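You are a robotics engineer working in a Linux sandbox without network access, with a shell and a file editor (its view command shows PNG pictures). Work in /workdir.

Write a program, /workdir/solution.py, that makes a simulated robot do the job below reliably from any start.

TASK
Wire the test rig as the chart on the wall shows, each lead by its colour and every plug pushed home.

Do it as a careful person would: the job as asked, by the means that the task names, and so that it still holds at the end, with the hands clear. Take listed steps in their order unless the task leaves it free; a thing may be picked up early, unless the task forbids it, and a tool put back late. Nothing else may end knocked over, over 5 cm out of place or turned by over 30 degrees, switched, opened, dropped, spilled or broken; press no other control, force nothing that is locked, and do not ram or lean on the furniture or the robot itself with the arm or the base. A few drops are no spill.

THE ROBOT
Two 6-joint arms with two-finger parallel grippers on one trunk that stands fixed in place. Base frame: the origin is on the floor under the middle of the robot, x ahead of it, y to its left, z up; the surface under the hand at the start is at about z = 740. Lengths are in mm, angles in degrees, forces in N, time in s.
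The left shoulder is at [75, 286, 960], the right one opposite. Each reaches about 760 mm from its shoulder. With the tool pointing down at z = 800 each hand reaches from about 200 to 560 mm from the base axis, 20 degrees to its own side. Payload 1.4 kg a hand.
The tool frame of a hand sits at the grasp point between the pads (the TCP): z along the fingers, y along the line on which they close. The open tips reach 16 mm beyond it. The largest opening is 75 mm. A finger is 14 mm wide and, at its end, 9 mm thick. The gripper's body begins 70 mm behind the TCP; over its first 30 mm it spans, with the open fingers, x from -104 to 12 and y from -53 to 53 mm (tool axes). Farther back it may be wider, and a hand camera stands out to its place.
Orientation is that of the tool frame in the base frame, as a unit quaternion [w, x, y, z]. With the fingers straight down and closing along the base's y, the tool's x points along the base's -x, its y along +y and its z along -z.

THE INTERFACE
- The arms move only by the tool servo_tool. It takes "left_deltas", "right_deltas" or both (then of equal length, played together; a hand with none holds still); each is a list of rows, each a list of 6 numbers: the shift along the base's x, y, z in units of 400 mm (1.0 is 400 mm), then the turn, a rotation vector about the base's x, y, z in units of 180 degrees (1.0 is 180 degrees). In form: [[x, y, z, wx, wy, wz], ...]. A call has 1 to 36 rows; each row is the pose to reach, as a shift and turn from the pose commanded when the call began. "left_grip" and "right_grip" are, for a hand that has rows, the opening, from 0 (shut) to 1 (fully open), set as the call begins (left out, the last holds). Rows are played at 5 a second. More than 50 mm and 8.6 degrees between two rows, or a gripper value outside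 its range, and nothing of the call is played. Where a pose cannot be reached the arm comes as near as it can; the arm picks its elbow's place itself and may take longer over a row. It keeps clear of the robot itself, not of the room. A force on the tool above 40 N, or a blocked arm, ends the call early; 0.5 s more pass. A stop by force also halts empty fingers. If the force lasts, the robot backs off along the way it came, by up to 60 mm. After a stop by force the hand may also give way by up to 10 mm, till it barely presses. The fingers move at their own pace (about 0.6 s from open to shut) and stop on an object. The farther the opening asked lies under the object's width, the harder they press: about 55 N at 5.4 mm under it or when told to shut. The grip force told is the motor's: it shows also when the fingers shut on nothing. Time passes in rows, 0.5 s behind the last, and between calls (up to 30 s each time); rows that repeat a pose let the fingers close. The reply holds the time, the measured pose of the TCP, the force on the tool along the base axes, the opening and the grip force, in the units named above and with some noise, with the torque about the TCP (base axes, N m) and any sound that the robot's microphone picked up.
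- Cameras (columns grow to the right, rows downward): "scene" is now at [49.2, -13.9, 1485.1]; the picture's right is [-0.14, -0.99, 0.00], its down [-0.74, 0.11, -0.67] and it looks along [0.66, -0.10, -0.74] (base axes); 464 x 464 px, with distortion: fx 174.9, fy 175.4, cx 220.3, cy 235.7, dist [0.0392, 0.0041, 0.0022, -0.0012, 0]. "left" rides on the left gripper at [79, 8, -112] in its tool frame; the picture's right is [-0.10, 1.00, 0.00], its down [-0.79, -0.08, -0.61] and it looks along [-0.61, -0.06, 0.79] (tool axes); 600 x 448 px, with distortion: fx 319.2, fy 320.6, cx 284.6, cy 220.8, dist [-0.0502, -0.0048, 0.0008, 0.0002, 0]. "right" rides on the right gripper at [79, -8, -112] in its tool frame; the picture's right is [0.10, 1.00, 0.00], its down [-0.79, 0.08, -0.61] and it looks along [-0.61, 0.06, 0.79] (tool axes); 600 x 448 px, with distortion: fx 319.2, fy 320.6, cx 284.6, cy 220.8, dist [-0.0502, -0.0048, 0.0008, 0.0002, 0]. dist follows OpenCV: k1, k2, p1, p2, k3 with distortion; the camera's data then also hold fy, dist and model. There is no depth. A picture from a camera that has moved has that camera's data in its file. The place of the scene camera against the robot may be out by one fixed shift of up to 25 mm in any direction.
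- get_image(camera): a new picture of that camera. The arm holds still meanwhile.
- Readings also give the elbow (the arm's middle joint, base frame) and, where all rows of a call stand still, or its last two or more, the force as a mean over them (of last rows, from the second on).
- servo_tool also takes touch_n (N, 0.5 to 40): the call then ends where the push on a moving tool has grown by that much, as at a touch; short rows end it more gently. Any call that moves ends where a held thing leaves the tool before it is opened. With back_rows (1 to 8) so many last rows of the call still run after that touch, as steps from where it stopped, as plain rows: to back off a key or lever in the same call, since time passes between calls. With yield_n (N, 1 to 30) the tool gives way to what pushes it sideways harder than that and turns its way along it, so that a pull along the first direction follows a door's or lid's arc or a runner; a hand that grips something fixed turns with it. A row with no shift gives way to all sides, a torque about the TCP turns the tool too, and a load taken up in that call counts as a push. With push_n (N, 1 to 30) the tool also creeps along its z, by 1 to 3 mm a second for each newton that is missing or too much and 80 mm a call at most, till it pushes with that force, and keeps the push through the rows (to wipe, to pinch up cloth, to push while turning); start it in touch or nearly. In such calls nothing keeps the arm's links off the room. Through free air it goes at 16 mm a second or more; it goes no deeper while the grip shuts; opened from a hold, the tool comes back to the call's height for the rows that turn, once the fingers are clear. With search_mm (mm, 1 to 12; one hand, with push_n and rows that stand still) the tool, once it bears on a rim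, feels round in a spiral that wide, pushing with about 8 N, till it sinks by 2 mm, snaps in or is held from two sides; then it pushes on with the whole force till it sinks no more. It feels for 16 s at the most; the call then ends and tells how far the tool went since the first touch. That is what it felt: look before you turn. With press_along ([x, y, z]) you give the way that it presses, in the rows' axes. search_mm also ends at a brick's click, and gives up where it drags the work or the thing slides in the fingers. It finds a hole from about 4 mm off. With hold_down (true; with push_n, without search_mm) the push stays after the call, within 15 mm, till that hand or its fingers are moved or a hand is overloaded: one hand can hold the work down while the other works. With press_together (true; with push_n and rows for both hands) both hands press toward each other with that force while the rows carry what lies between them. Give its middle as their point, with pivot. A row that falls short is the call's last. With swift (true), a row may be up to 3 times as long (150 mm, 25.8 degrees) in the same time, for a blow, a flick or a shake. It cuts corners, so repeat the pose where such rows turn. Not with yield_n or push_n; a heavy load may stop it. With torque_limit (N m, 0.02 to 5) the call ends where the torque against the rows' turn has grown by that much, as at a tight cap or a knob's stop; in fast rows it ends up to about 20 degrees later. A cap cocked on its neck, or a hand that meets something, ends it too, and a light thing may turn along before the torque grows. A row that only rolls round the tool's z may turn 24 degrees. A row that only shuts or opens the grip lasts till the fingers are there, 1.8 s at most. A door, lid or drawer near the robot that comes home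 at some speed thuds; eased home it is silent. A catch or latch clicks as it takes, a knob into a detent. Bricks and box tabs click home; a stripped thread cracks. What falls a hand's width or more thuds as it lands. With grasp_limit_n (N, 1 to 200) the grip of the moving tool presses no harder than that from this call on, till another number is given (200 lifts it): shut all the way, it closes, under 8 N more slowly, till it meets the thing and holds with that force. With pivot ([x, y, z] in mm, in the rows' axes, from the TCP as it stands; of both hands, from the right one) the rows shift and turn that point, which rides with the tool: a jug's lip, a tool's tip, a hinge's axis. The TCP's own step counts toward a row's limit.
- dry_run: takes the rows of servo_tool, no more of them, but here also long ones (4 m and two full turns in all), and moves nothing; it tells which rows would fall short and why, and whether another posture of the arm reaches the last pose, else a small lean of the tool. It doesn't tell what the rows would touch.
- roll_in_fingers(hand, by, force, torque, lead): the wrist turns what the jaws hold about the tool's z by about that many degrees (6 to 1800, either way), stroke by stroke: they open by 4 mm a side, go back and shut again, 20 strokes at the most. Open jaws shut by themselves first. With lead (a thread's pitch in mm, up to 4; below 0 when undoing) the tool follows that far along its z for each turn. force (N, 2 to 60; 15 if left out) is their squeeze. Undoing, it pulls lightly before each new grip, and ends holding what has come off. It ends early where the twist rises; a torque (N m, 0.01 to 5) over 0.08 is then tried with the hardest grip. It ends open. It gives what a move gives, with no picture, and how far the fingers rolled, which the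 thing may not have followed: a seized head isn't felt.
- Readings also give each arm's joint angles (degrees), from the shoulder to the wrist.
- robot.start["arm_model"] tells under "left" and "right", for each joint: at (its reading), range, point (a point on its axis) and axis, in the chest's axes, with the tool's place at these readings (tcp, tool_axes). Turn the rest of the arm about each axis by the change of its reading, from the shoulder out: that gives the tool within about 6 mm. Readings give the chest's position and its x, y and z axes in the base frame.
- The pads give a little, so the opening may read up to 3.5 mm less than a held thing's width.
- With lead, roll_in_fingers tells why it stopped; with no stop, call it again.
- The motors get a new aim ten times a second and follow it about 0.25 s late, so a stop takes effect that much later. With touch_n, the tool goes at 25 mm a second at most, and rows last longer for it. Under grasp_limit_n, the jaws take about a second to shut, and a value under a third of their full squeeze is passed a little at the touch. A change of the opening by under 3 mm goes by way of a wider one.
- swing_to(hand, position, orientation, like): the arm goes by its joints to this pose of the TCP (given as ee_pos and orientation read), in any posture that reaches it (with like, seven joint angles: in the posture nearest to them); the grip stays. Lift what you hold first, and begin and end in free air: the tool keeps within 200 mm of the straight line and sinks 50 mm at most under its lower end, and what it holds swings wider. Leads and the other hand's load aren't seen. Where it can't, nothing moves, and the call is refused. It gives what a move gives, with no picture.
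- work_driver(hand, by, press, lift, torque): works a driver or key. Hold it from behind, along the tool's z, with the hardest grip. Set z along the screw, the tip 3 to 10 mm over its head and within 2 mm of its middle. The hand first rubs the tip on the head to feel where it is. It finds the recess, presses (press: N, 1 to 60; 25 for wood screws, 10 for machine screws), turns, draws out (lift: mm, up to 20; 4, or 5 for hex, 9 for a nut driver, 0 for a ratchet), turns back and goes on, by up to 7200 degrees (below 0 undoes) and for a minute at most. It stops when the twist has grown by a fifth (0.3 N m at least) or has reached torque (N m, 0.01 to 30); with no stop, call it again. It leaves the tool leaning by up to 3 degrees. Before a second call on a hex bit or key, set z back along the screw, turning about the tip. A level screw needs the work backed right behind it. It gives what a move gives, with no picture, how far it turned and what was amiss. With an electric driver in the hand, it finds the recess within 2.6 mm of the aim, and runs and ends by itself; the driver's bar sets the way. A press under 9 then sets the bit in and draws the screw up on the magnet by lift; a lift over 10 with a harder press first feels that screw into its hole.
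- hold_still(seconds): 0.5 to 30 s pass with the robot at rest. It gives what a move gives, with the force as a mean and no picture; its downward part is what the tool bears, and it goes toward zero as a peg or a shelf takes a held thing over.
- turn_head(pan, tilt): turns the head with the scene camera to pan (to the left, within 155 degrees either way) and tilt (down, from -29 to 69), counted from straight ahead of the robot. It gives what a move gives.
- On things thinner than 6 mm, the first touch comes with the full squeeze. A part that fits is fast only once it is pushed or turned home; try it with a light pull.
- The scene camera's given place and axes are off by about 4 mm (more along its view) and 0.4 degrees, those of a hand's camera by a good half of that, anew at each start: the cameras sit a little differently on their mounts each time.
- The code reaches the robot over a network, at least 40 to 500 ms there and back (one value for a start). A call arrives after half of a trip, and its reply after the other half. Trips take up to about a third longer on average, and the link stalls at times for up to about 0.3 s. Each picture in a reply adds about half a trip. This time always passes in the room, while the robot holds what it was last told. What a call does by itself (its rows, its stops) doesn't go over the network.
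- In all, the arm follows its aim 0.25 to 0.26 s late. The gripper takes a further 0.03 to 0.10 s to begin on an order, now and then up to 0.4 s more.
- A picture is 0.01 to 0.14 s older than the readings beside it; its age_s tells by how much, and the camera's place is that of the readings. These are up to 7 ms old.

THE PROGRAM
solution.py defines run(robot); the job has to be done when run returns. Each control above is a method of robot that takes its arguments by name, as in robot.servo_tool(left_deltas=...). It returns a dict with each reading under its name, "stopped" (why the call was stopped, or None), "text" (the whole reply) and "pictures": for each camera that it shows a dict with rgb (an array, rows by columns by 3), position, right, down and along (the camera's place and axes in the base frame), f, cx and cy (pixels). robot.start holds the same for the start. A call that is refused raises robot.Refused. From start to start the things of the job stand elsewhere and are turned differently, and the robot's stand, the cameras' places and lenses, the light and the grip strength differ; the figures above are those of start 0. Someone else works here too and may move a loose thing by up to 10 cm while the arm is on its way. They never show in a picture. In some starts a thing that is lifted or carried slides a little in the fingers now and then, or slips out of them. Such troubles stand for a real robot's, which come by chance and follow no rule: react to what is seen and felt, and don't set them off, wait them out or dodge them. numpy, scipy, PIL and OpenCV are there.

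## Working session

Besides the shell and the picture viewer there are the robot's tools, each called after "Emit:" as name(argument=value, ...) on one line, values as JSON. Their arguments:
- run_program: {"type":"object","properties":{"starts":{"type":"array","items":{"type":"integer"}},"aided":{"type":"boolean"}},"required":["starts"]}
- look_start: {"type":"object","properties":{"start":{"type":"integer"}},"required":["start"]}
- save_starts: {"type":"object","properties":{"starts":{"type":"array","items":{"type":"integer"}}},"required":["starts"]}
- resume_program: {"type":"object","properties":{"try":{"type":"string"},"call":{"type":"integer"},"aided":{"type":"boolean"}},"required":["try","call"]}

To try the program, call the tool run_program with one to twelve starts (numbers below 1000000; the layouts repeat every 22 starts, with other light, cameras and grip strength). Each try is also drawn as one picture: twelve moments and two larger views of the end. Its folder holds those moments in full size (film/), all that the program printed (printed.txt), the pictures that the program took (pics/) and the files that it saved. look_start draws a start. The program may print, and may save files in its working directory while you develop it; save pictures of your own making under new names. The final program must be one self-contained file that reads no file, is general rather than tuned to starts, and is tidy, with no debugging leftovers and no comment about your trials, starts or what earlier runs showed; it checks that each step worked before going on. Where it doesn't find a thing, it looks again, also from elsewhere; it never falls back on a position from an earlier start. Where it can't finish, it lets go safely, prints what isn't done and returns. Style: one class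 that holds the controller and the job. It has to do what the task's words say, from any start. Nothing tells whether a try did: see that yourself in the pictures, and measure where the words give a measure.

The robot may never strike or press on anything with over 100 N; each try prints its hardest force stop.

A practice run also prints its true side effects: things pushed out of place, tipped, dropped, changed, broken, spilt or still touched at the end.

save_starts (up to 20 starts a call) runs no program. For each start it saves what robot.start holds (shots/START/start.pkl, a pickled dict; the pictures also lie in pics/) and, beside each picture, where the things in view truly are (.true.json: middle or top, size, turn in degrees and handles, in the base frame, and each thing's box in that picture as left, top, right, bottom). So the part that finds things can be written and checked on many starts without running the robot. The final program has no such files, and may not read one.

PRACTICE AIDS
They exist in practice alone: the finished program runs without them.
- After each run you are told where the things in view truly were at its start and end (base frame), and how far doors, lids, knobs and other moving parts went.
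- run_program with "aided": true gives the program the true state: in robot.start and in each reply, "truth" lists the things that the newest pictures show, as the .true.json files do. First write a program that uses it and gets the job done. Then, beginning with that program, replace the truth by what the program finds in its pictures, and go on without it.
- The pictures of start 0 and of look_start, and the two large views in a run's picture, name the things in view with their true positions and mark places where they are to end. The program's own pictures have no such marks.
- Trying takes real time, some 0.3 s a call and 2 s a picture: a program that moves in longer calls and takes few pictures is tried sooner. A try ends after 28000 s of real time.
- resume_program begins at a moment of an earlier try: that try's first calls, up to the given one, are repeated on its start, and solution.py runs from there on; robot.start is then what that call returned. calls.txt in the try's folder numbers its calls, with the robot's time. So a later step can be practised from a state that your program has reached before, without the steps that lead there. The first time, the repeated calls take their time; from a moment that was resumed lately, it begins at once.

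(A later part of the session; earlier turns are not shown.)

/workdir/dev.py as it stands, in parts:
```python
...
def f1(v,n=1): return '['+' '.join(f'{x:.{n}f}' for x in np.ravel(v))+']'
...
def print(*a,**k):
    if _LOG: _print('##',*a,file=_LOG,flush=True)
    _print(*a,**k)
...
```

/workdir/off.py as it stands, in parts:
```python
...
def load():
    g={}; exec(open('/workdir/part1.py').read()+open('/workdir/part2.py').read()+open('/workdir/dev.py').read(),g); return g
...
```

```bash
cd /workdir; sed -n 1,300p part2.py
```

```text
    def overlook(self, arm, point, yaw=0.0):
        """Look down on a point of the mat."""
        usual = np.clip((carry(inverse(self.base()), point)[0] - 330) / 10, -15, 15)
        for yaw, lean, height in itertools.product((yaw, 0), usual + np.array([0, 12, -12, 24]), (290, 250, 340)):
            goal = tool_pose((0, 0, 0), yaw, lean)
            eye = carry(pose(point, (0, 0, yaw)), (-height * np.tan(np.radians(lean + 20)), 0, height))
            goal[:3, 3] = eye - goal[:3, :3] @ arm.mount[:3, 3]
            if self.has_room(arm, goal):
                self.travel(arm, goal, opening=0.0)
                view = self.look(arm)
                self.track_rig(arm, view)
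                return view
        return None

    def survey_points(self, side):
        nearest = carry(self.base(), (215, 0, 0))[0]
        return [np.array([x, y * side, REST_Z]) for x, y in
                ((-100, 110), (-100, 330), (max(-255, nearest), 330), (max(-255, nearest), 110))]

    @staticmethod
    def merge(plugs):
        """One entry for each plug that was seen more than once, best first."""
        result = []
        for plug in sorted(plugs, key=lambda plug: -plug.score):
            if all(np.linalg.norm(plug.place[:3, 3] - other.place[:3, 3]) > 30 for other in result):
                result.append(plug)
        return result

    def survey(self, arm):
        """Note the plugs that lie on this arm's side of the mat."""
        for point in self.survey_points(SIDE[arm.hand]):
            view = self.overlook(arm, point)
            for colour, (device, _) in self.leads.items() if view else ():
                found = self.loose.get(colour, []) + self.spot_plugs(view, colour, device[2])
                self.loose[colour] = self.merge(found)[:2]

    def find_plug(self, colour, socket):
        """Look for the loose plug that is meant for this socket, first where it was seen last."""
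        mate, = set(self.leads[colour]) - {socket}
        count = 1 if mate in self.plugged else 2

        def choose(plugs):
            return max(plugs, key=lambda plug: plug.place[1, 3] * (socket[1] - mate[1]))

        points = self.survey_points(1) + self.survey_points(-1)
        known = self.loose.get(colour, [])[:count]
        expected = np.r_[choose(known).place[:2, 3] if known else (-150, socket[1]), REST_Z]
        if mate in self.plugged:
            anchor = np.array([-40, mate[1], REST_Z])
            expected = anchor + (expected - anchor) * min(1.0, LEAD_REACH / np.linalg.norm(expected - anchor))
        points.sort(key=lambda point: np.linalg.norm(point - expected))
        found, yaw = [], (0, 35, -35)[self.failures[socket] % 3]
        for point in [expected] + points:
            view = self.overlook(self.arm_near(point[1], socket[1]), point, yaw)
            found = self.merge(found + (self.spot_plugs(view, colour, socket[2]) if view else []))[:count]
            sure = [plug for plug in found if plug.score > 0.75]
            self.note("seen", colour, f1(point[:2], 0), [(f1(p.place[:2, 3], 0), round(heading(p.place)), round(p.score, 2)) for p in found])  # dev
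            near = [plug for plug in sure if np.linalg.norm(plug.place[:3, 3] - expected) < 120]
            if len(sure) == count:
                break
            if near and len(known) == count:
                found = near[:1] + [plug for plug in known if plug is not choose(known)]
                break
        if not found:
            raise Trouble("no loose %s plug was found" % colour)
        self.loose[colour] = found
        return choose(found)

    def arm_near(self, y, side):
        """The arm on this side, unless y lies well over on the other."""
        return self.arms["left" if (y if abs(y) > 180 else side) > 0 else "right"]

    def crowding(self, view, colour, place):
        """How much of the mat around a plug with this pose is taken by other leads."""
        grid = np.stack(np.meshgrid(np.arange(-40, 32, 1.5), np.arange(-28, 28.1, 1.5), -3.0), -1)[:, :, 0]
        pixels = self.pixels(view, carry(place, grid))
        if view.others is None:
            view.others = sum(self.likeness(view, other) for other in TINTS if other != colour)
            view.others = (np.minimum(view.others, 1) + 0.03 * (1 - view.free)).astype(np.float32)
        inside = self.sample(np.ones_like(view.others), pixels)
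        return np.mean(self.sample(view.others, pixels) + 0.03 * (1 - inside))

    # ------------------------------------------------------------- the chart

    def read_chart(self, view):
        """The two sockets of each colour. Empty unless the whole chart reads clearly."""

        def wall(points):
            points = CHART + np.insert(points, 0, 0.0, axis=-1)
            return self.ratios(self.sample(view.rgb, self.pixels(view, points)))

        grid = np.dstack(np.meshgrid(np.arange(-300.0, 300), np.arange(-200.0, 200)))
        tint = wall(grid)
        red = self.hue(tint - np.median(tint[100:300, 100:500], (0, 1)), "red") > 0.5
        _, _, sizes, spots = cv2.connectedComponentsWithStats(red.astype(np.uint8))
        spots = spots[(sizes[:, 2:4].max(1) < 18) & (sizes[:, 4] > 8)] + grid[0, 0]
        if len(spots) < 4:
            return {}
        pins = spots[np.linalg.norm(CHART_PINS[:, None] - spots, axis=2).argmin(1)]
        if np.ptp(pins - CHART_PINS, axis=0).max() > 30:
            return {}
        warp = cv2.getPerspectiveTransform(np.float32(CHART_PINS), np.float32(pins))
        patch = np.dstack(np.meshgrid(np.arange(-11.0, 12), np.arange(-3.0, 4)))

        def line_colour(point):
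            across = wall(cv2.perspectiveTransform(patch + point, warp)).mean(0)
            across = (across - across[[0, 1, -2, -1]].mean(0))[6:-6]
            scores = {colour: self.hue(across, colour).sum() for colour in TINTS if colour != "white"}
            colour = max(scores, key=scores.get)
            if scores[colour] > 1:
                return colour
            return "white" if np.ptp(across[:, 2]) > 0.1 else None

        ports, devices = ([line_colour(point) for point in row] for row in (CHART_PORTS, CHART_DEVICES))
        self.note("chart", ports, devices)  # dev
        if any(ports.count(colour) != 1 or devices.count(colour) != 1 for colour in TINTS):
            return {}
        leads = {colour: (DEVICES[devices.index(colour)], PORTS[ports.index(colour)]) for colour in TINTS}
        return leads if all(device[2] == port[2] for device, port in leads.values()) else {}

    def study_chart(self, arm):
        for position, lean in (((-230, 0, 300), 62), ((-250, 60 * SIDE[arm.hand], 300), 55),
                               ((-200, 0, 340), 52), ((-270, 0, 260), 68)):
            if not self.leads and self.has_room(arm, tool_pose(position, 0, lean)):
                self.travel(arm, tool_pose(position, 0, lean), opening=0.0)
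                self.leads = self.read_chart(self.look(arm))

    # -------------------------------------------------------------- planning

    @staticmethod
    def hold(lean, yaw=0.0, roll=0.0, along=-6.3):
        """A hand's pose in the frame of a lying plug, with its fingertips just above the mat."""
        hand = pose(turn=(roll, 0, 0)) @ tool_pose((0, 0, 0), yaw, lean)
        tips = carry(hand, list(itertools.product((-6, 6), (-15, 15), (14.7,))))
        hand[:3, 3] = -carry(hand, FINGERTIP) + (along, 0, 0)
        hand[2, 3] = -4.5 - tips[:, 2].min()
        return hand

    def can_take(self, arm, goal, margin=7.0):
        return self.has_room(arm, goal, margin) and self.has_room(arm, pose((0, 0, 50)) @ goal, margin)

    def arms_for(self, socket):
        return sorted(self.arms.values(), key=lambda arm: -SIDE[arm.hand] * socket[1])

    def plan_insertion(self, place, socket, margin=7.0):
        """An arm and a hold for taking a lying plug straight into its socket, if there is one.

        The fingers flare, so the hand has to lean back to get a plug home.
        """
        for arm in self.arms_for(socket):
            for lean, yaw in ((45, 0), (40, 0), (45, 10), (45, -10), (40, 10), (40, -10), (35, 0),
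                              (35, 10), (35, -10)):
                hold = self.hold(lean, yaw)
                if arm.ready and self.can_take(arm, place @ hold, margin) and all(
                        self.posture(arm, self.home(socket, gap) @ self.hold(lean), 7.0) is not None
                        for gap in (0, 45)):
                    return arm, hold
        return None

    def plan_turn(self, place, socket):
        """Arms and holds for taking a plug from above, most natural first."""
        options = sorted(
            itertools.product((15, 0, -15, 30), (0, 12, -12, 24, -24), (0, 10, -10, 20, -20), (0, 180),
                              range(1 + (socket in PORTS))),
            key=lambda o: abs(o[0] - 12) / 15 + abs(o[1]) / 8 + abs(o[2]) / 5 + o[3] / 90 + 4 * o[4])
        for lean, yaw, roll, flip, other in options:
            arm, hold = self.arms_for(socket)[other], self.hold(lean, yaw + flip, roll, -2.0)
            if self.can_take(arm, place @ hold):
                yield arm, hold, self.hold(lean, flip, 0.0, -2.0)

    def resting_places(self, colour, socket, view=None):
        """Poses in front of a socket in which a plug may be laid down, best first."""
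        mate, = set(self.leads[colour]) - {socket}
        side = np.sign(socket[1] - mate[1])
        options = []
        for x, shift, yaw in itertools.product((-90, -120, -150, -185, -220), (-90, -60, -30, 0, 30),
                                               (40, 20, 60, 0)):
            place = pose((x, socket[1] + side * shift, REST_Z), (0, 0, side * yaw))
            slack = LEAD_REACH - np.linalg.norm(place[:2, 3] - (-40, mate[1]))
            if mate not in self.plugged or slack > 30:
                cost = abs(x + 115) / 100 + abs(shift + 20) / 100 + abs(yaw - 35) / 40
                options.append((cost + (40 * self.crowding(view, colour, place) if view else 0), place))
        return [place for _, place in sorted(options, key=lambda option: option[0])]

    # -------------------------------------------------------------- handling

    @staticmethod
    def between_jaws(place):
        """The nearest pose (tool's frame) that shut jaws allow a plug."""
        flipped = place[1, 1] < 0
        pitch = np.degrees(np.arctan2(-place[2, 0], place[0, 0]))
        return pose(place[:3, 3] * (1, 0, 1), (0, pitch, 0)) @ pose(turn=(180 * flipped, 0, 0))

    def reach_for(self, arm, place, hold, height):
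        """The hand's pose this high above a plug, turned a little if it has to be."""
        for yaw in (0, 4, -4, 8, -8):
            goal = pose((0, 0, height)) @ place @ pose(turn=(0, 0, yaw)) @ hold
            if self.posture(arm, goal) is not None:
                return goal
        raise Trouble("the plug is out of reach")

    def pick_up(self, arm, hold, plug, colour, kind):
        """Close in on a lying plug under the eye of the hand's camera, and grip it."""
        others = [other for other in self.loose[colour] if other is not plug]
        self.travel(arm, self.reach_for(arm, plug.place, hold, 50), opening=KINDS[kind].width + 13)
        view = self.look(arm)
        self.track_rig(arm, view)
        likeness, point = self.likeness(view, colour), np.r_[plug.place[:2, 3], REST_Z]
        yaws = heading(plug.place) + np.arange(-18, 19, 6)
        plug = self.lying_plug(view, likeness, kind, point, yaws, 7.0)
        if plug is None:
            raise Trouble("the %s plug is not where it was seen" % colour)
        self.note("  hover", f1(plug.place[:3, 3]), round(heading(plug.place)), round(plug.score, 2), round(plug.share, 2))  # dev
        bias = np.zeros(3)
        for height, tolerance in ((14, 0), (0, 1.0), (12, 0), (0, 1.15), (12, 0), (0, 1.5)):
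            self.go(arm, self.reach_for(arm, plug.place, pose(bias) @ hold, height), speed=60.0)
            view = self.look(arm)
            found = self.follow_plug(view, colour, kind, plug)
            if found is None and self.cover(view, colour, kind, plug.place) < 0.2:
                raise Trouble("the %s plug was lost from view" % colour)
            plug = found or plug
            miss = carry(inverse(plug.place) @ self.tool(arm), FINGERTIP) - carry(hold, FINGERTIP)
            self.note("  at", height, f1(plug.place[:3, 3]), round(heading(plug.place)), found and round(found.share, 2), "miss", f1(miss))  # dev
            if np.all(np.abs(miss) < tolerance * np.array([3.0, 4.5, 3.5])):
                break
            if height == 0:
                bias -= 0.7 * np.clip(miss, -6, 6)
        else:
            raise Trouble("the fingers did not get around the %s plug" % colour)
        self.shut_on(arm, plug.place, colour, kind)
        self.loose[colour] = others

    def shut_on(self, arm, place, colour, kind):
        self.grip(arm, 0.0, 6)
        self.note("  width", arm.opening, self.reply[arm.hand + "_finger_force"])  # dev
        if not -4.0 < arm.opening - KINDS[kind].width < 0.5:
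            raise Trouble("the fingers did not shut on the %s plug alone" % colour)
        arm.held = SimpleNamespace(colour=colour, kind=kind,
                                   place=self.between_jaws(inverse(self.tool(arm)) @ place))

    def let_go(self, arm):
        width = KINDS[arm.held.kind].width if arm.held else arm.opening
        arm.held = None
        self.grip(arm, min(width + 11, FULL_OPENING), 4)

    @staticmethod
    def check_grip(arm):
        if arm.opening < KINDS[arm.held.kind].width - 6:
            raise Trouble("the %s plug slipped out" % arm.held.colour)

    def measure_held(self, arm, view, other):
        """Find how the plug sits between the fingers; it may have slid.

        Its edges are those that stay put in two views with different backgrounds.
        """
        held, view.twins, fits = arm.held, [other.soft], []
        doubt = np.diag(np.array([1.0, 0.02, 1.5, 0.02, 3.0, 0.02]) ** 2)
        for z, pitch in itertools.product((0, -2.5, 2.5, -5, 5), (0, -7, 7, -14, 14, -21, 21)):
            place = inverse(arm.mount) @ held.place @ pose((0, 0, z), (0, pitch, 0))
            fit = self.fit(view, place, lambda p: self.plug_edges(view, held.kind, p), place,
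                           doubt, (4, 3, 2), 0.7)
            fit.slide = difference(inverse(held.place) @ arm.mount @ fit.place, np.eye(4))
            fits.append(fit)
        best = max(fits, key=lambda fit: fit.matched * (1 + fit.share)
                   * (1 - 0.025 * np.linalg.norm(fit.slide / np.repeat([1, 3], 3))))
        self.note("  held", round(best.share, 2), round(best.matched), f1(best.slide[[0, 2, 4]]))  # dev
        if best.share > 0.4:
            held.place = arm.mount @ best.place
        return best.share > 0.4

    def lay_down(self, arm, place):
        """Put the held plug on the mat with this pose."""
        colour, goal = arm.held.colour, place @ inverse(arm.held.place)
        self.travel(arm, pose((0, 0, 20)) @ goal)
        self.go(arm, pose((0, 0, 1)) @ goal, speed=50.0)
        self.let_go(arm)
        self.loose[colour] = [SimpleNamespace(place=place, score=1.0)] + self.loose[colour]
        self.go(arm, pose((0, 0, 35)) @ self.tool(arm), speed=100.0)

    def turn_plug(self, plug, colour, socket):
        """Lay a plug in front of its socket, turned so that it can be taken for plugging in."""
        self.note("turning", colour)  # dev
        arm = self.arms_for(socket)[0]
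        places = self.resting_places(colour, socket, self.overlook(arm, np.array([-150, socket[1], REST_Z])))
        arm, hold, place = self.choose_turn(plug.place, places, colour, socket)
        self.note("  with", arm.hand, "hold", f1(difference(hold, tool_pose((0, 0, 0)))[3:], 0), "to", f1(place[:2, 3], 0), round(heading(place)))  # dev
        self.pick_up(arm, hold, plug, colour, socket[2])
        self.lay_down(arm, place)

    def choose_turn(self, start, places, colour, socket):
        """The arm, hold and new place for a plug; where none is ideal, one that is a step on the way."""
        holds = list(itertools.islice(self.plan_turn(start, socket), 12))
        halfway = [place @ pose(turn=(0, 0, np.sign(heading(start)) * 50)) for place in places[:10]]
        for place, ideal in [(place, True) for place in places[:40]] + [(place, False) for place in halfway]:
            for arm, hold, aligned in holds:
                if self.can_take(arm, place @ aligned, 9.0):
                    if not ideal or self.plan_insertion(place, socket, 15.0):
                        return arm, hold, place
                    break
```

```bash
cd /workdir; sed -n 300,600p part2.py; cat dev.py main_dev.py
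```

```text
                    break
        raise Trouble("the %s plug is out of reach" % colour)

    # ----------------------------------------------------------- plugging in

    def tip(self, arm, socket):
        """Where the held plug's tip is, counted from the mouth of a socket."""
        place = self.tool(arm) @ arm.held.place
        return carry(place, (HALF_LENGTH + KINDS[socket[2]].tip, 0, 0)) - (0, socket[1], 0)

    def aim(self, arm, socket, depth, aside=(0, 0)):
        """The hand's pose that puts the held plug's tip this deep into a socket."""
        return pose((0, *aside)) @ self.home(socket, KINDS[socket[2]].tip - depth) @ inverse(arm.held.place)

    def push(self, arm, socket, shift, forces):
        """Shift the hand as it is turned now, while it pushes the held plug toward a socket."""
        self.press(arm, pose(shift) @ self.tool(arm), np.array([0, socket[1], 0]), 10.0, forces)
        self.note("  push", max(forces), f1(self.tip(arm, socket)), self.truth(arm.held.colour, socket))  # dev

    def line_up(self, arm, socket, side):
        """Measure the socket and the held plug, and set its tip lightly on the face just above the socket."""
        self.go(arm, self.aim(arm, socket, -28, (2 * SIDE[arm.hand], -7)), speed=60.0)
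        far = self.look(arm)
        if not (self.track_rig(arm, far, socket=socket) or self.track_rig(arm, far, (14, 9, 6, 4, 2, 2))):
            raise Trouble("the rig was lost from view")
        self.note("  rig", round(far.rig.share, 2), round(far.rig.matched), f1(far.start[1:3]), f1(far.rig.change))  # dev
        self.check_grip(arm)
        self.go(arm, self.aim(arm, socket, -5, (side, 3)), speed=50.0)
        near = self.look(arm)
        self.track_rig(arm, near, (3, 2, 2))
        self.note("  rig", round(near.rig.share, 2), round(near.rig.matched), f1(near.rig.change))  # dev
        if not self.measure_held(arm, near, far):
            raise Trouble("the %s plug does not sit right in the fingers" % arm.held.colour)
        if np.any(np.abs(self.tip(arm, socket) - (-5, side, 3)) > (3.0, 3.5, 3.0)):
            self.note("  again", f1(self.tip(arm, socket)))  # dev
            self.go(arm, self.aim(arm, socket, -14, (side, 1)), self.aim(arm, socket, -5, (side, 3)), speed=50.0)
            self.track_rig(arm, self.look(arm), (3, 2, 2))
        self.note("  before", f1(self.tip(arm, socket)))  # dev
        self.trim(arm, socket, side, 1.0)
        depth, _, height = self.tip(arm, socket)
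        self.push(arm, socket, (1 - depth, 0, 4.5 - height), (0.0, 0.0))
        self.trim(arm, socket, side, 0.4)
        self.note("  trimmed", f1(self.tip(arm, socket)), self.truth(arm.held.colour, socket))  # dev

    def trim(self, arm, socket, side, tolerance):
        """Take the tip sideways by the wrist's yaw joint alone, which moves most finely."""
        for _ in range(4):
            miss = side - self.tip(arm, socket)[1]
            if abs(miss) < tolerance:
                return
            turn = miss / self.levers(arm, np.array([0, socket[1], 0]))[1, WRIST_YAW]
            slack = np.sign(turn) * (arm.leads[int(turn > 0)] - (arm.aim - arm.link))
            aim = arm.aim.copy()
            aim[WRIST_YAW] += turn + np.sign(turn) * max(slack[WRIST_YAW], 0.0)
            self.play(arm, np.linspace(arm.aim, aim, 5)[1:])

    def poke(self, arm, socket):
        """Press the tip on the face and advance. Gives how deep it seems to have gone into the socket.

        As the soft wrist gives way to the advance, the tip slides down across the socket.
        """
        self.push(arm, socket, (0, 0, 0), (0.0, 3.5))
        touch, _, height = self.tip(arm, socket)
        for advance, level in ((max(11 - touch, 8), -1), (5, -3), (5, -4)):
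            self.push(arm, socket, (advance, 0, level - height), (3.5, 3.5))
            depth, _, height = self.tip(arm, socket) - (min(touch, 1.0), 0, 0)
            if self.snapped or depth > CAUGHT or height < -2.0:
                break
        return depth

    def push_home(self, arm, socket, depth):
        """Push a held plug that is this deep in a socket all the way in, and let go of it.

        False, with the plug still in the hand, if it neither snaps nor goes that far.
        """
        length, mouth = KINDS[socket[2]].tip, self.tip(arm, socket) - (depth, 0, 0)
        for force in (17.0, 24.0):
            try:
                self.push(arm, socket, (max(length + 2 - depth, 2.0), 0, 0),
                          (3.5, 7.0, *np.linspace(7.0, force, 4)[1:], force + 0.5, *np.linspace(force, 3.5, 4)))
            except Trouble as trouble:
                print("While pushing:", trouble)
            depth, *aside = self.tip(arm, socket) - mouth
            missed = depth < 4.0 or np.linalg.norm(aside) > 4.5
            if self.snapped or missed:
                break
        self.push(arm, socket, (0, 0, 0), (3.5, 0.0))
        if not self.snapped and (missed or depth < length - 3.0):
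            return False
        self.plugged[socket] = arm.held.colour
        self.let_go(arm)
        self.go(arm, pose((-12, 0, 32)) @ self.tool(arm), speed=80.0)
        return True

    def insert(self, arm, socket):
        """Bring the held plug to its socket and push it home."""
        self.travel(arm, self.aim(arm, socket, -34, (3 * SIDE[arm.hand], -3)))
        for side in (0.0, 0.0, 1.0, -1.0, 2.0, -2.0):
            self.check_grip(arm)
            self.snapped = False
            self.line_up(arm, socket, side)
            depth = self.poke(arm, socket)
            if (self.snapped or depth > CAUGHT) and self.push_home(arm, socket, depth):
                return
        raise Trouble("the %s plug did not go into %s" % (arm.held.colour, socket[0]))

    def gap(self, view, socket):
        """How far the plug in a socket stands out from home. None if no plug is made out."""
        doubt = np.diag(np.array([3.0, 1.0, 1.0, 1.0, 1.5, 1.5]) ** 2)
        view.soft, fits = self.ratios(view.rgb) * np.float32([1.0, 1.0, 0.6]), []
        for gap in (0, 2, 4, 7, 10):
            place = inverse(view.camera) @ self.home(socket, gap)
            fits.append(self.fit(view, place, lambda p: self.plug_edges(view, socket[2], p), place,
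                                 doubt, (6, 5, 4, 3), 0.7))
        best = max(fits, key=lambda fit: fit.share)
        place = view.camera @ best.place
        cover = self.cover(view, self.plugged[socket], socket[2], place)
        self.note("  gap", socket[0], [(round(float(-HALF_LENGTH - (view.camera @ f.place)[0, 3]), 1), round(float(f.share), 2)) for f in fits], "cover", round(cover, 2), "rig", round(view.rig.share, 2), self.truth(self.plugged[socket], socket))  # dev
        self.last_gap = best.share, cover, place  # dev
        return -HALF_LENGTH - place[0, 3] if best.share > 0.4 and cover > 0.25 else None

    def side_views(self, socket):
        """Arms and poses for looking along the rig's face at a socket, best first."""
        for yaw, arm in itertools.product((80, 65, 45, 20), self.arms_for(socket)):
            for lean, side in itertools.product((0, 15, 28), (1, -1)):
                goal = tool_pose((-48, socket[1] + 12 * side, 60), yaw * side, lean)
                if self.has_room(arm, goal, 6.0):
                    yield arm, goal

    def inspect(self, socket):
        """Look at the plug in a socket, from more than one place if need be. Gives its gap."""
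        for arm, goal in itertools.islice(self.side_views(socket), 3):
            try:
                self.travel(arm, goal, opening=0.0)
                view = self.look(arm)
                gap = self.gap(view, socket) if self.track_rig(arm, view, sideways=True) else None
            except Trouble as trouble:
                print("While looking at %s: %s" % (socket[0], trouble))
                continue
            self.note("  inspect", socket[0], f1(difference(goal, tool_pose((0, 0, 0)))[3:], 0), round(view.rig.share, 2), round(view.rig.matched), f1(view.rig.change))  # dev
            if gap is not None:
                return gap
        return None

    def push_again(self, socket, gap):
        """Take hold of a plug that is in its socket but not home, and push."""
        place, hold = self.home(socket, gap), self.hold(48)
        arm = max(self.arms_for(socket), key=lambda arm: self.posture(arm, place @ hold) is not None)
        self.travel(arm, pose((-10, 0, 28)) @ place @ hold, opening=KINDS[socket[2]].width + 13)
        self.track_rig(arm, self.look(arm))
        self.go(arm, place @ hold, speed=40.0)
        self.shut_on(arm, place, self.plugged[socket], socket[2])
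        self.snapped = False
        self.push(arm, socket, (0, 0, 0), (0.0, 3.5))
        if not self.push_home(arm, socket, KINDS[socket[2]].tip - gap):
            self.let_go(arm)
            raise Trouble("the plug does not go in")

    # --------------------------------------------------------------- the job

    def fetch(self, colour, socket):
        """Get the plug for a socket into a hand, ready for plugging in. Gives that arm.

        A plug that lies badly, or has given trouble where it lies, is first laid elsewhere.
        """
        for step in range(4):
            plug = self.find_plug(colour, socket)
            plan = self.plan_insertion(plug.place, socket)
            if plan and (step > 0 or self.failures[socket] % 3 < 2):
                self.note("taking", colour, plan[0].hand, f1(difference(plan[1], tool_pose((0, 0, 0)))[3:], 0))  # dev
                self.pick_up(*plan, plug, colour, socket[2])
                return plan[0]
            self.turn_plug(plug, colour, socket)
        raise Trouble("the %s plug does not stay turned toward the rig" % colour)

    def connect(self, colour, socket):
        """Get a plug of this colour home in this socket."""
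        self.snapped = False
        gap = self.inspect(socket) if socket in self.plugged else None
        if gap is None:
            self.plugged.pop(socket, None)
            self.insert(self.fetch(colour, socket), socket)
            gap = self.inspect(socket)
        allowed = HOME_GAP
        if gap is not None and gap > HOME_GAP:
            self.push_again(socket, gap)
            gap = self.inspect(socket)
            allowed = max(HOME_GAP, (gap or 0.0) + 0.6)
        if not (self.snapped if gap is None else gap < MOST_GAP):
            raise Trouble("the plug is not home")
        self.seated[socket] = allowed

    def recover(self):
        """Lay down what the working hand holds, and take the hand up."""
        arm = self.busy
        try:
            if arm and arm.held and arm.opening > 6:
                place = self.tool(arm) @ arm.held.place
                if place[0, 3] > -50:
                    self.go(arm, pose((-25, 0, 0)) @ self.tool(arm), speed=40.0)
                self.lay_down(arm, pose((min(place[0, 3], -90), place[1, 3], REST_Z), (0, 0, heading(place))))
        except Trouble as trouble:
            print("While laying a plug down:", trouble)
        try:
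            if arm:
                self.let_go(arm)
                self.go(arm, *self.raised(arm, self.tool(arm)) or [self.tool(arm)], speed=100.0)
        except Trouble as trouble:
            print("While taking the hand up:", trouble)

    def get_arm_ready(self, arm):
        """Measure a hand's camera against its fingers, and then the arm against the rig."""
        side = SIDE[arm.hand]
        for x, y, z, lean in ((-200, 170, 150, 0), (-180, 260, 120, 10), (-150, 100, 120, 10)):
            self.travel(arm, tool_pose((x, y * side, z), 0, lean), opening=FULL_OPENING)
            if self.calibrate_mount(arm, self.look(arm)):
                break
        for x, y, z, lean in ((-150, 40, 150, 40), (-120, 20, 110, 40), (-170, 70, 170, 45), (-110, 0, 90, 35)):
            self.travel(arm, tool_pose((x, y * side, z), 0, lean), opening=0.0)
            if self.find_rig_from_hand(arm, self.look(arm)):
                arm.ready = True
                return
        raise Trouble("the %s hand's camera did not find the hub" % arm.hand)

    def get_ready(self):
        self.state[:4] = (-530, 80, -778, 0)
        for arm in self.arms.values():
            self.park(arm)
        self.find_rig_from_head()
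        for arm in (self.arms["right"], self.arms["left"]):
            self.get_arm_ready(arm)
            self.study_chart(arm)
            self.survey(arm)
        if not self.leads:
            raise Trouble("the chart could not be read")
        self.note("base", f1(self.state[:4]), {c: [(f1(p.place[:2, 3], 0), round(heading(p.place)), round(p.score, 2)) for p in l] for c, l in self.loose.items()})  # dev

    def unfinished(self):
        return [(colour, socket) for colour, sockets in self.leads.items()
                for socket in sockets if socket not in self.seated]

    def wire(self):
        """Side by side, the leads nearest to the rig first. What fails is tried again later."""
        nearness = {colour: np.mean([plug.place[0, 3] for plug in self.loose.get(colour, [])] or [-400])
                    for colour in self.leads}
        while True:
            due = [(self.failures[socket] // 2, -np.sign(self.leads[colour][0][1]), -nearness[colour],
                    socket in PORTS, colour, socket) for colour, socket in self.unfinished()
                   if self.failures[socket] < MOST_TRIES]
            if not due:
                return
            colour, socket = min(due)[-2:]
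            self.mark(colour, socket)  # dev
            try:
                self.connect(colour, socket)
            except Trouble as trouble:
                print("%s plug for %s: %s" % (colour, socket[0], trouble))
                self.failures[socket] += 1
                self.recover()

    def check_all(self):
        """Look at all plugs once more, since a later lead may have tugged at an earlier one."""
        wary, self.popped = self.popped, False
        for socket in sorted(self.seated, key=lambda socket: socket[1]):
            gap = self.inspect(socket)
            if wary if gap is None else gap > self.seated[socket]:
                del self.seated[socket]

    def run(self):
        try:
            self.get_ready()
            self.wire()
            for _ in range(3):
                seated = len(self.seated)
                self.check_all()
                if len(self.seated) == seated:
                    break
                self.wire()
        except (Trouble, self.robot.Refused) as trouble:
            print("Stopped:", trouble)
            self.recover()
        try:
            if self.busy:
                self.park(self.busy)
        except (Trouble, self.robot.Refused) as trouble:
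            print("While parking:", trouble)
        for colour, socket in self.unfinished():
            print("Not done: the %s plug is not home in %s" % (colour, socket[0]))
        if not self.leads:
            print("Not done: no lead is wired")
        elif not self.unfinished():
            print("All plugs are home.")


# ---- dev harness
import pickle as _pk, time as _time, traceback as _tb
class Rec:
    def __init__(s,robot): s._r=robot; s.start=robot.start; s.Refused=robot.Refused; s.log=[]; s.n=0; s.pics=0; s.last={}; s.keep('start',{},robot.start)
    def keep(s,n,k,r):
        r=dict(r); r['pictures']={c:dict(p,rgb=cv2.imencode('.png',np.ascontiguousarray(p['rgb']))[1].tobytes()) for c,p in r.get('pictures',{}).items()}
        s.log.append((n,k,r))
    def __getattr__(s,n):
        f=getattr(s._r,n)
        def g(**k):
            r=f(**k); s.n+=1; s.pics+=n=='get_image'; s.keep(n,k,r); s.last=r
            if n=='servo_tool' and 'short' in r['text']: _print('   !!',[l for l in r['text'].split('\n') if 'short' in l],file=_LOG)
            return r
        return g
    def save(s): _pk.dump(s.log,open('rec.pkl','wb'))
def f1(v,n=1): return '['+' '.join(f'{x:.{n}f}' for x in np.ravel(v))+']'
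_LOG=None; _print=print
def _note(self,*a): _print(f'{getattr(self.robot,"n",0):4d}/{getattr(self.robot,"pics",0)-1:3d}',*a,file=_LOG,flush=True)
def print(*a,**k):
    if _LOG: _print('##',*a,file=_LOG,flush=True)
    _print(*a,**k)
def _truth(self,colour,socket):
    T=[t for t in getattr(self.robot,'last',{}).get('truth',[]) if t['name']==colour+' plug']
    if not T: return ''
    t=min(T,key=lambda t:np.linalg.norm(carry(self.base(),t['centre'])-(-13,socket[1],0)))
    return 'T'+f1(t['centre'],0)+f" {t['yaw']} {t['tilt']}"
def _snap(self):
    return _pk.dumps({k:v for k,v in self.__dict__.items() if k not in('robot','reply','rig_edges','hand_points','snaps')})
def _mark(self,colour,socket):
    self.note('=====',colour,socket[0],'clock',self.reply['clock'],'real',round(_time.time()-_T0))
    global _MARKS; _MARKS-=1
    if _MARKS<0: raise Trouble('dev limit')
_look=RigWiring.look
def _look2(self,arm):
    if hasattr(self.robot,'keep'): self.__dict__.setdefault('snaps',[]).append((self.robot.pics,_snap(self)))
    return _look(self,arm)
RigWiring.note=_note; RigWiring.truth=_truth; RigWiring.mark=_mark; RigWiring.look=_look2
_T0=_time.time(); _MARKS=26
def run(robot):
    global _LOG; _LOG=open('log.txt','w')
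    globals()['MOST_TRIES']=4
    rec=Rec(robot); w=RigWiring(rec)
    try: w.run()
    except Exception: _tb.print_exc(); print(_tb.format_exc())
    finally: rec.save(); _pk.dump(w.__dict__.get('snaps'),open('snaps.pkl','wb')); print('clock',w.reply['clock'],'calls',rec.n,'pics',rec.pics,'real',round(_time.time()-_T0))
```

```bash
cd /workdir; cat job6.py; cat off.py; cat t13.py; python - <<'E'
import pickle
d=pickle.load(open('runs/026_start0/dry.pkl','rb'))
for r in d[:12]: print(r[0],r[3],r[4],r[5][:200].replace('\n',' | '))
E
```

```text
def run(robot):
    global _LOG; _LOG=open('log.txt','w')
    import re
    w=RigWiring(robot); w.state[:4]=(-700,80,-778,0); rng=np.random.default_rng(1); D=[]
    for a in w.arms.values(): w.park(a)
    for hand,arm in w.arms.items():
        s=SIDE[hand]; w.go(arm,w.base()@tool_pose((330,200*s,920)),opening=30)
        while sum(d[0]==hand for d in D)<450:
            y=s*rng.uniform(-160,600); z=rng.choice([756,760,765,775,790,810,840]); yaw=rng.uniform(-125,125); lean=rng.uniform(-20,50); roll=rng.uniform(-25,25)*(rng.random()<.7)
            P=lambda x:pose((x,y,z),(0,0,yaw))@pose(turn=(roll,0,0))@tool_pose((0,0,0),0,lean)
            q=w.posture(arm,w.base()@P(330)); q2=w.posture(arm,w.base()@P(230))
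            if q is None or q2 is None: continue
            path=[w.forward(arm,x)[0] for x in w.path(arm,arm.q,q,400.)][-30:]+[P(330),P(100)]
            t=robot.dry_run(**{hand+'_deltas':[(difference(p,arm.command)/np.repeat([400.,180.],3)).tolist() for p in path]})['text']
            m=re.search(r'\(row (\d+): ([^;]*); short by ([\d.]+) mm and ([\d.]+)',t)
            D.append((hand,P(0),q,(y,z,yaw,lean,roll),m and (int(m[1])-len(path),m[2],100+float(m[3]),float(m[4])),t))
        w.park(arm)
    _pk.dump(D,open('dry.pkl','wb'))
    print(Counter((d[4][0]==0,d[4][1]) if d[4] else None for d in D))
import pickle, numpy as np, cv2, importlib, sys
np.set_printoptions(precision=2,suppress=True,linewidth=170)
class Fake:
    class Refused(Exception): pass
    def __init__(s,start): s.start=start
def start(n): return pickle.load(open(f'/workdir/shots/{n}/start.pkl','rb'))
def rec(run):
    L=pickle.load(open(f'/workdir/runs/{run}/rec.pkl','rb'))
    for n,k,r in L:
        for p in r.get('pictures',{}).values():
            p['rgb']=cv2.imdecode(np.frombuffer(p['rgb'],np.uint8),1)
    return L
class Replay:
    """answers picture requests from a record, in order"""
    class Refused(Exception): pass
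    def __init__(s,run):
        s.L=rec(run); s.start=s.L[0][2]; s.i=0
        s.pics=[i for i,(n,k,r) in enumerate(s.L) if n=='get_image']; s.k=0
    def turn_head(s,**k): pass
    def get_image(s,camera):
        i=s.pics[s.k]; s.k+=1; s.i=i
        assert s.L[i][1]['camera']==camera,(s.L[i][1],camera)
        return s.L[i][2]
    def sync(s,w,k=None):
        if k is not None: s.k=k
        i=s.pics[s.k]; c=s.L[i][1]['camera']
        for j in range(i,-1,-1):
            if 'left_ee_pos' in s.L[j][2]: w.reply=s.L[j][2]; break
        for a in w.arms.values(): w.take_reply(a,w.reply)
        return w.arms.get(c)
def bgr(view,g=0.7): return np.ascontiguousarray((255*(view.rgb/255)**g).astype(np.uint8)[:,:,::-1])
def draw(w,view,pts=None,scale=2,flip=True,col=(0,255,255),im=None):
    if im is None: im=cv2.resize(bgr(view),None,fx=scale,fy=scale,interpolation=cv2.INTER_CUBIC)
    if pts is None: pts=w.rig_edges[:,:3]
    for u,v in w.pixels(view,pts):
        if abs(u)<2000 and abs(v)<2000: cv2.circle(im,(int((u+.5)*scale*8),int((v+.5)*scale*8)),6,col,-1,cv2.LINE_AA,3)
    return np.ascontiguousarray(im[::-1,::-1]) if flip else im
def load():
    g={}; exec(open('/workdir/part1.py').read()+open('/workdir/part2.py').read()+open('/workdir/dev.py').read(),g); return g
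class Moment:
    """the controller as it was just before picture k of a run"""
    def __init__(s,run,g):
        s.L=pickle.load(open(f'/workdir/runs/{run}/rec.pkl','rb')); s.snaps=dict(pickle.load(open(f'/workdir/runs/{run}/snaps.pkl','rb'))); s.g=g
        s.pics=[i for i,(n,k,r) in enumerate(s.L) if n=='get_image']; s.start=s.L[0][2]
    def reply(s,k):
        r=dict(s.L[s.pics[k]][2]); r['pictures']={c:dict(p,rgb=cv2.imdecode(np.frombuffer(p['rgb'],np.uint8),1)) for c,p in r['pictures'].items()}; return r
    def get_image(s,camera): s.last=s.reply(s.k); return s.last
    def at(s,k):
        if not hasattr(s,'w'): s.w=s.g['RigWiring'](Fake(s.start))
        w=s.w; w.__dict__.update(pickle.loads(s.snaps[k])); s.k=k; old(w); w.robot=SimpleNamespace(get_image=s.get_image,last=s.reply(k))
        a=w.arms[s.L[s.pics[k]][1]['camera']]; return w,a,w.look(a)
from types import SimpleNamespace

def old(w):
    for a in w.arms.values():
        if not hasattr(a,'link'):
            a.link=a.q; st=w.state.copy(); w.state[a.lasting]-=w.offset(a,a.q)-st[a.lasting]-st[a.passing]
from off import *
globals().update(load())
import json,glob,time
R=Replay('009_start0'); w=RigWiring(R); w.state[:4]=(-530,80,-778,0)
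w.find_rig_from_head()
class X: pass
def look(k=None):
    a=R.sync(w,k); a.aim=a.q; return a,_look(w,a)
w.note=lambda *a:print(*a)
a,v=look(); w.calibrate_mount(a,v)
a,v=look(); print(w.find_rig_from_hand(a,v))
a,v=look(); leads=w.read_chart(v); print(leads)
rigs={0:(557,-100,1),3:(511,-165,2),5:(498,-168,-3),6:(479,-155,0),9:(560,-56,0),10:(457,-30,-1),13:(453,-98,-5),14:(455,-47,0),16:(466,-87,-3),18:(504,-129,2),20:(447,-58,-5),21:(578,-56,0),8:(521,-179,0),12:(553,-31,-2),17:(548,-119,0),2:(519,-122,2)}
for n,(x,y,yaw) in rigs.items():
    w=RigWiring(Fake(start(n))); w.leads=leads; w.state[:4]=difference(inverse(pose((x,y,782.5),(0,0,yaw))),np.eye(4))[[0,1,2,5]]
    for a in w.arms.values(): a.ready=True
    T=json.load(open(glob.glob(f'shots/{n}/pics/*scene*.true.json')[0]))['things']
    print('layout',n)
    for c,(dev,port) in leads.items():
        P=[w.base()@pose(t['centre'],(0,0,t['yaw']+90)) for t in T if t['name']==c+' plug']
        if len(P)<2: continue
        if len(sys.argv)>1: dev,port=port,dev
        P=max(P,key=lambda p:p[1,3]*(dev[1]-port[1])); P[2,3]=REST_Z; t=time.time()
        plan=w.plan_insertion(P,dev)
        if plan: s=f'direct {plan[0].hand} {f1(difference(plan[1],tool_pose((0,0,0)))[3:],0)}'
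        else:
            try:
                arm,hold,place=w.choose_turn(P,w.resting_places(c,dev),c,dev); s=f'turn {arm.hand} {f1(difference(hold,tool_pose((0,0,0)))[3:],0)} -> {f1(place[:2,3],0)} {heading(place):.0f}'
            except Trouble as e: s=str(e)
        print('  ',c,f1(P[:2,3],0),round(heading(P)),s,round(time.time()-t,1),'| port ok',[bool(w.plan_insertion(pose((-110,port[1],REST_Z),(0,0,-40*np.sign(port[1]))),port))])
left (228.98443477219513, np.int64(810), -88.96009682009156, 46.40546129960707, -9.408427399475727) (0, "the arm would meet the robot's body", 200.0, 0.0) left hand would fall short: row 10 (row 10: the arm would meet the robot's body; short by 100.0 mm and 0.0 degrees; no clear posture reaches the last pose from here)
left (469.0539713035357, np.int64(840), -22.700215907709676, 18.471558137114165, -0.0) None every row is in reach
left (248.98891804665146, np.int64(810), 72.10717585710108, 1.2236380504151505, -2.325105525967423) (0, "the arm would meet the robot's body", 207.0, 0.0) left hand would fall short: row 7 (row 7: the arm would meet the robot's body; short by 107.0 mm and 0.0 degrees; no clear posture reaches the last pose from here)
left (146.36586969981823, np.int64(765), -74.13618983096259, -1.6380661690705338, 12.518233631502632) (0, "the arm would meet the robot's body", 228.0, 0.0) left hand would fall short: row 7 (row 7: the arm would meet the robot's body; short by 128.0 mm and 0.0 degrees; no clear posture reaches the last pose from here)
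left (430.2791669001465, np.int64(765), 104.32442619772567, -17.2284986335058, 1.4294631630010812) (0, "the arm would meet the robot's body", 206.0, 0.0) left hand would fall short: row 7 (row 7: the arm would meet the robot's body; short by 106.0 mm and 0.0 degrees; no clear posture reaches the last pose from here; it does with the tool turned by [-29
left (478.3099559838706, np.int64(790), 2.72222111663325, 32.71211453915245, -0.0) (0, "the arm would meet the robot's body", 188.0, 0.0) left hand would fall short: row 8 (row 8: the arm would meet the robot's body; short by 88.0 mm and 0.0 degrees; no clear posture reaches the last pose from here; it does with the tool turned by [-13.
left (359.2980485624754, np.int64(775), 71.77423538870025, -6.586861868590534, 15.118208056726502) (0, "the arm would meet the robot's body", 192.0, 0.0) left hand would fall short: row 6 (row 6: the arm would meet the robot's body; short by 92.0 mm and 0.0 degrees; no clear posture reaches the last pose from here)
left (519.9840552690919, np.int64(790), -19.320773263640675, 21.265144345883364, -23.77546612533184) None every row is in reach
left (538.5073509217051, np.int64(840), 96.3800666774867, 26.224876636436633, -0.0) None every row is in reach
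left (125.11171733744783, np.int64(810), 47.83425881943532, -7.499968527793966, -5.187191889150679) (0, "the arm would meet the robot's body", 198.0, 0.0) left hand would fall short: row 7 (row 7: the arm would meet the robot's body; short by 98.0 mm and 0.0 degrees; no clear posture reaches the last pose from here)
left (39.495981690077144, np.int64(765), -19.702796442761183, -12.585513430487289, 6.657997301827891) (0, "the arm would meet the robot's body", 178.0, 0.0) left hand would fall short: row 6 (row 6: the arm would meet the robot's body; short by 78.0 mm and 0.0 degrees; no clear posture reaches the last pose from here)
left (391.2233929379415, np.int64(775), -17.193312805648446, 40.71243539495394, 0.0) (0, "the arm would meet the robot's body", 310.0, 0.0) left hand would fall short: row 9 (row 9: the arm would meet the robot's body; short by 210.0 mm and 0.0 degrees; no clear posture reaches the last pose from here)
```

```bash
cd /workdir; cat > t46.py <<'E'
from off import *
globals().update(load())
d=pickle.load(open('runs/026_start0/dry.pkl','rb'))
B=[r for r in d if r[4] and 'body' in r[4][1]]
print(Counter(r[4][0] for r in B))
N=[r for r in d if r[4] is None]
print(sorted(round(abs(r[3][0])) for r in N)[:40])
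print(sorted((round(r[3][0]),round(r[4][2])) for r in B if abs(r[3][0])>430))
print([(r[0],f1(r[3],0),r[4][2]) for r in B if r[4][2]>262])
E
python t46.py
```

```text
Counter({0: 766})
[460, 461, 461, 464, 464, 465, 466, 469, 471, 473, 473, 476, 479, 480, 480, 482, 484, 487, 490, 490, 491, 491, 492, 494, 494, 495, 496, 498, 500, 500, 502, 503, 505, 507, 507, 507, 508, 509, 510, 513]
[(-559, 162), (-557, 123), (-546, 209), (-539, 124), (-535, 117), (-533, 258), (-524, 173), (-521, 176), (-515, 112), (-512, 161), (-510, 159), (-506, 129), (-506, 222), (-504, 206), (-501, 158), (-500, 147), (-500, 211), (-489, 281), (-483, 224), (-479, 199), (-474, 167), (-474, 178), (-473, 212), (-472, 192), (-471, 196), (-471, 208), (-470, 194), (-469, 193), (-469, 263), (-460, 195), (-459, 203), (-457, 202), (-456, 210), (-453, 319), (-452, 210), (-452, 288), (-451, 210), (-451, 233), (-450, 231), (-449, 207), (-445, 196), (-442, 207), (-441, 199), (-439, 198), (-438, 200), (-438, 207), (-437, 188), (-435, 198), (-435, 203), (-433, 215), (-433, 227), (-432, 193), (-431, 162), (-430, 212), (-430, 213), (430, 206), (431, 226), (431, 320), (432, 180), (433, 202), (435, 175), (435, 196), (438, 209), (438, 299), (438, 304), (440, 209), (440, 216), (443, 213), (446, 186), (447, 183), (449, 182), (450, 175), (450, 191), (450, 301), (451, 196), (451, 296), (452, 178), (455, 195), (456, 176), (458, 146), (459, 201), (461, 200), (463, 145), (463, 188), (465, 194), (465, 288), (468, 199), (468, 226), (469, 198), (470, 193), (471, 266), (471, 308), (475, 310), (476, 198), (478, 153), (478, 188), (479, 130), (484, 294), (486, 236), (487, 196), (492, 162), (495, 255), (495, 283), (496, 137), (498, 236), (511, 234), (513, 295), (520, 145), (522, 124), (524, 138), (524, 146), (528, 178), (529, 156), (529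, 287), (534, 204), (534, 278), (535, 119), (539, 268), (552, 245), (581, 210)]
[('left', '[391 775 -17 41 0]', 310.0), ('left', '[126 756 -20 27 -2]', 301.0), ('left', '[39 760 26 36 7]', 308.0), ('left', '[403 790 38 22 -23]', 304.0), ('left', '[-60 756 -28 4 19]', 271.0), ('left', '[438 775 43 29 -17]', 299.0), ('left', '[219 756 -19 20 23]', 305.0), ('left', '[-40 760 -20 13 15]', 293.0), ('left', '[162 765 9 11 5]', 276.0), ('left', '[178 790 20 37 -14]', 319.0), ('left', '[25 810 -51 47 -7]', 263.0), ('left', '[534 760 53 41 -11]', 278.0), ('left', '[328 765 -25 12 21]', 291.0), ('left', '[495 756 52 40 -17]', 283.0), ('left', '[1 756 11 26 -19]', 312.0), ('left', '[121 760 -11 49 5]', 301.0), ('left', '[72 810 -38 37 -18]', 280.0), ('left', '[-2 810 -4 48 13]', 324.0), ('left', '[451 760 38 23 -12]', 296.0), ('left', '[70 756 -10 36 8]', 317.0), ('left', '[-60 760 -32 10 23]', 288.0), ('left', '[-130 756 3 20 0]', 303.0), ('left', '[329 775 16 32 22]', 307.0), ('left', '[438 756 11 25 16]', 304.0), ('left', '[60 756 -28 26 -14]', 285.0), ('left', '[122 760 -24 16 -0]', 284.0), ('left', '[-96 756 -10 19 3]', 300.0), ('left', '[119 765 -14 22 20]', 307.0), ('left', '[66 760 -33 31 9]', 294.0), ('left', '[465 765 41 28 -0]', 288.0), ('left', '[153 756 -13 38 -0]', 315.0), ('left', '[408 760 26 30 0]', 307.0), ('left', '[91 790 -10 18 -13]', 273.0), ('left', '[155 756 27 44 0]', 310.0), ('left', '[348 765 39 27 9]', 283.0), ('left', '[471 840 58 48 -1]', 266.0), ('left', '[18 790 -31 29 -0]', 291.0), ('left', '[484 775 19 23 18]', 294.0), ('left', '[329 810 38 36 6]', 294.0), ('left', '[157 756 60 21 -14]', 268.0), ('left', '[-76 760 -17 34 -5]', 310.0), ('left', '[378 756 30 17 -16]', 300.0), ('left', '[-124 810 -20 40 21]', 316.0), ('left', '[190 760 46 33 -17]', 294.0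), ('left', '[-12 775 17 34 4]', 314.0), ('left', '[450 756 4 21 20]', 301.0), ('left', '[188 760 10 49 0]', 303.0), ('left', '[-129 756 -16 26 -9]', 301.0), ('left', '[47 775 -32 20 6]', 285.0), ('left', '[302 775 26 23 -0]', 298.0), ('left', '[475 760 17 34 18]', 310.0), ('left', '[1 760 39 25 -23]', 304.0), ('left', '[-49 765 7 30 6]', 312.0), ('left', '[121 756 -26 11 14]', 286.0), ('left', '[431 810 12 37 -13]', 320.0), ('left', '[34 790 -41 49 3]', 287.0), ('left', '[32 790 -33 36 18]', 301.0), ('left', '[223 765 32 19 0]', 288.0), ('left', '[-68 756 12 6 -23]', 285.0), ('left', '[-74 765 -12 15 -2]', 291.0), ('left', '[239 790 -8 31 8]', 314.0), ('left', '[513 775 45 38 -24]', 295.0), ('left', '[54 760 -29 10 16]', 282.0), ('left', '[-75 810 -124 -12 19]', 273.0), ('left', '[407 790 -36 45 19]', 263.0), ('left', '[539 756 50 30 -0]', 268.0), ('left', '[-23 760 -37 28 -0]', 283.0), ('left', '[110 790 39 47 2]', 300.0), ('left', '[64 775 34 46 10]', 306.0), ('left', '[356 760 -24 24 -7]', 291.0), ('left', '[-76 756 23 44 -0]', 314.0), ('left', '[529 840 40 43 1]', 287.0), ('left', '[72 760 15 14 18]', 283.0), ('left', '[126 775 26 24 -2]', 300.0), ('left', '[471 790 35 41 -23]', 308.0), ('left', '[82 765 5 18 7]', 298.0), ('left', '[173 765 -23 16 17]', 295.0), ('right', '[-249 756 30 18 -0]', 281.0), ('right', '[148 775 48 28 -24]', 284.0), ('right', '[-233 760 22 17 -23]', 301.0), ('right', '[-63 765 19 29 15]', 301.0), ('right', '[-200 756 37 15 0]', 267.0), ('right', '[154 775 31 33 -0]', 294.0), ('right', '[115 775 26 12 -7]', 267.0), ('right', '[50 840 2 45 -7]', 324.0), ('right', '[102 756 -25 32 -2]', 307.0), ('right', '[102 775 -2 46 -17]', 323.0), ('right', '[-421 765 23 14 -19]', 278.0), ('right', '[-405 756 7 7 0]', 272.0), ('right', '[-252 760 119 -11 -9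]', 266.0), ('right', '[114 760 -36 13 12]', 290.0), ('right', '[-66 760 31 20 -11]', 290.0), ('right', '[-97 765 35 18 0]', 274.0), ('right', '[-20 760 5 17 -0]', 297.0), ('right', '[6 840 -21 43 -17]', 310.0), ('right', '[126 775 18 37 -15]', 316.0), ('right', '[-213 756 -58 22 14]', 271.0), ('right', '[-402 775 -29 28 0]', 302.0), ('right', '[103 760 -17 37 -12]', 314.0), ('right', '[-215 810 -19 50 -22]', 320.0), ('right', '[-62 790 44 41 -16]', 287.0), ('right', '[88 756 -33 4 12]', 271.0), ('right', '[-122 760 13 23 -0]', 301.0), ('right', '[145 765 43 21 3]', 264.0), ('right', '[-116 775 2 32 9]', 315.0), ('right', '[-170 765 14 32 -0]', 311.0), ('right', '[-368 756 31 2 -19]', 265.0), ('right', '[-148 756 -28 2 21]', 281.0), ('right', '[-284 756 44 20 -3]', 265.0), ('right', '[152 756 17 36 -0]', 313.0), ('right', '[-154 756 -24 18 0]', 294.0), ('right', '[-226 810 19 33 -0]', 307.0), ('right', '[-34 760 -14 17 -0]', 295.0), ('right', '[-190 790 7 33 1]', 315.0), ('right', '[-275 756 -31 16 0]', 285.0), ('right', '[-94 765 -25 17 15]', 301.0), ('right', '[-114 756 -32 43 11]', 309.0), ('right', '[-107 775 -30 16 12]', 290.0), ('right', '[-137 756 -42 50 -14]', 265.0), ('right', '[-452 756 -39 25 0]', 288.0), ('right', '[-168 765 16 17 0]', 294.0), ('right', '[108 840 -4 45 6]', 322.0), ('right', '[-489 756 -58 36 24]', 281.0), ('right', '[128 765 -39 20 1]', 284.0), ('right', '[-0 810 34 31 19]', 277.0), ('right', '[-281 765 45 13 -15]', 271.0), ('right', '[-287 775 4 23 -10]', 307.0), ('right', '[134 775 118 16 -24]', 266.0), ('right', '[-94 760 13 27 -0]', 307.0), ('right', '[-453 790 -12 38 4]', 319.0), ('right', '[-35 756 108 -14 -13]', 265.0), ('right', '[-469 840 -59 46 -0]', 263.0), ('right', '[-131 790 30 30 22]', 282.0), ('right', '[-100 810 15 42 -4]',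 317.0), ('right', '[113 810 30 45 22]', 299.0), ('right', '[44 765 4 19 0]', 300.0), ('right', '[-171 840 -24 49 2]', 319.0), ('right', '[-152 790 16 34 -24]', 316.0), ('right', '[14 760 -16 20 25]', 310.0), ('right', '[-399 760 -27 31 -22]', 295.0), ('right', '[-52 756 31 36 -0]', 297.0), ('right', '[-33 775 27 25 20]', 281.0), ('right', '[-56 756 18 25 -10]', 305.0), ('right', '[46 765 18 21 -11]', 302.0)]
```

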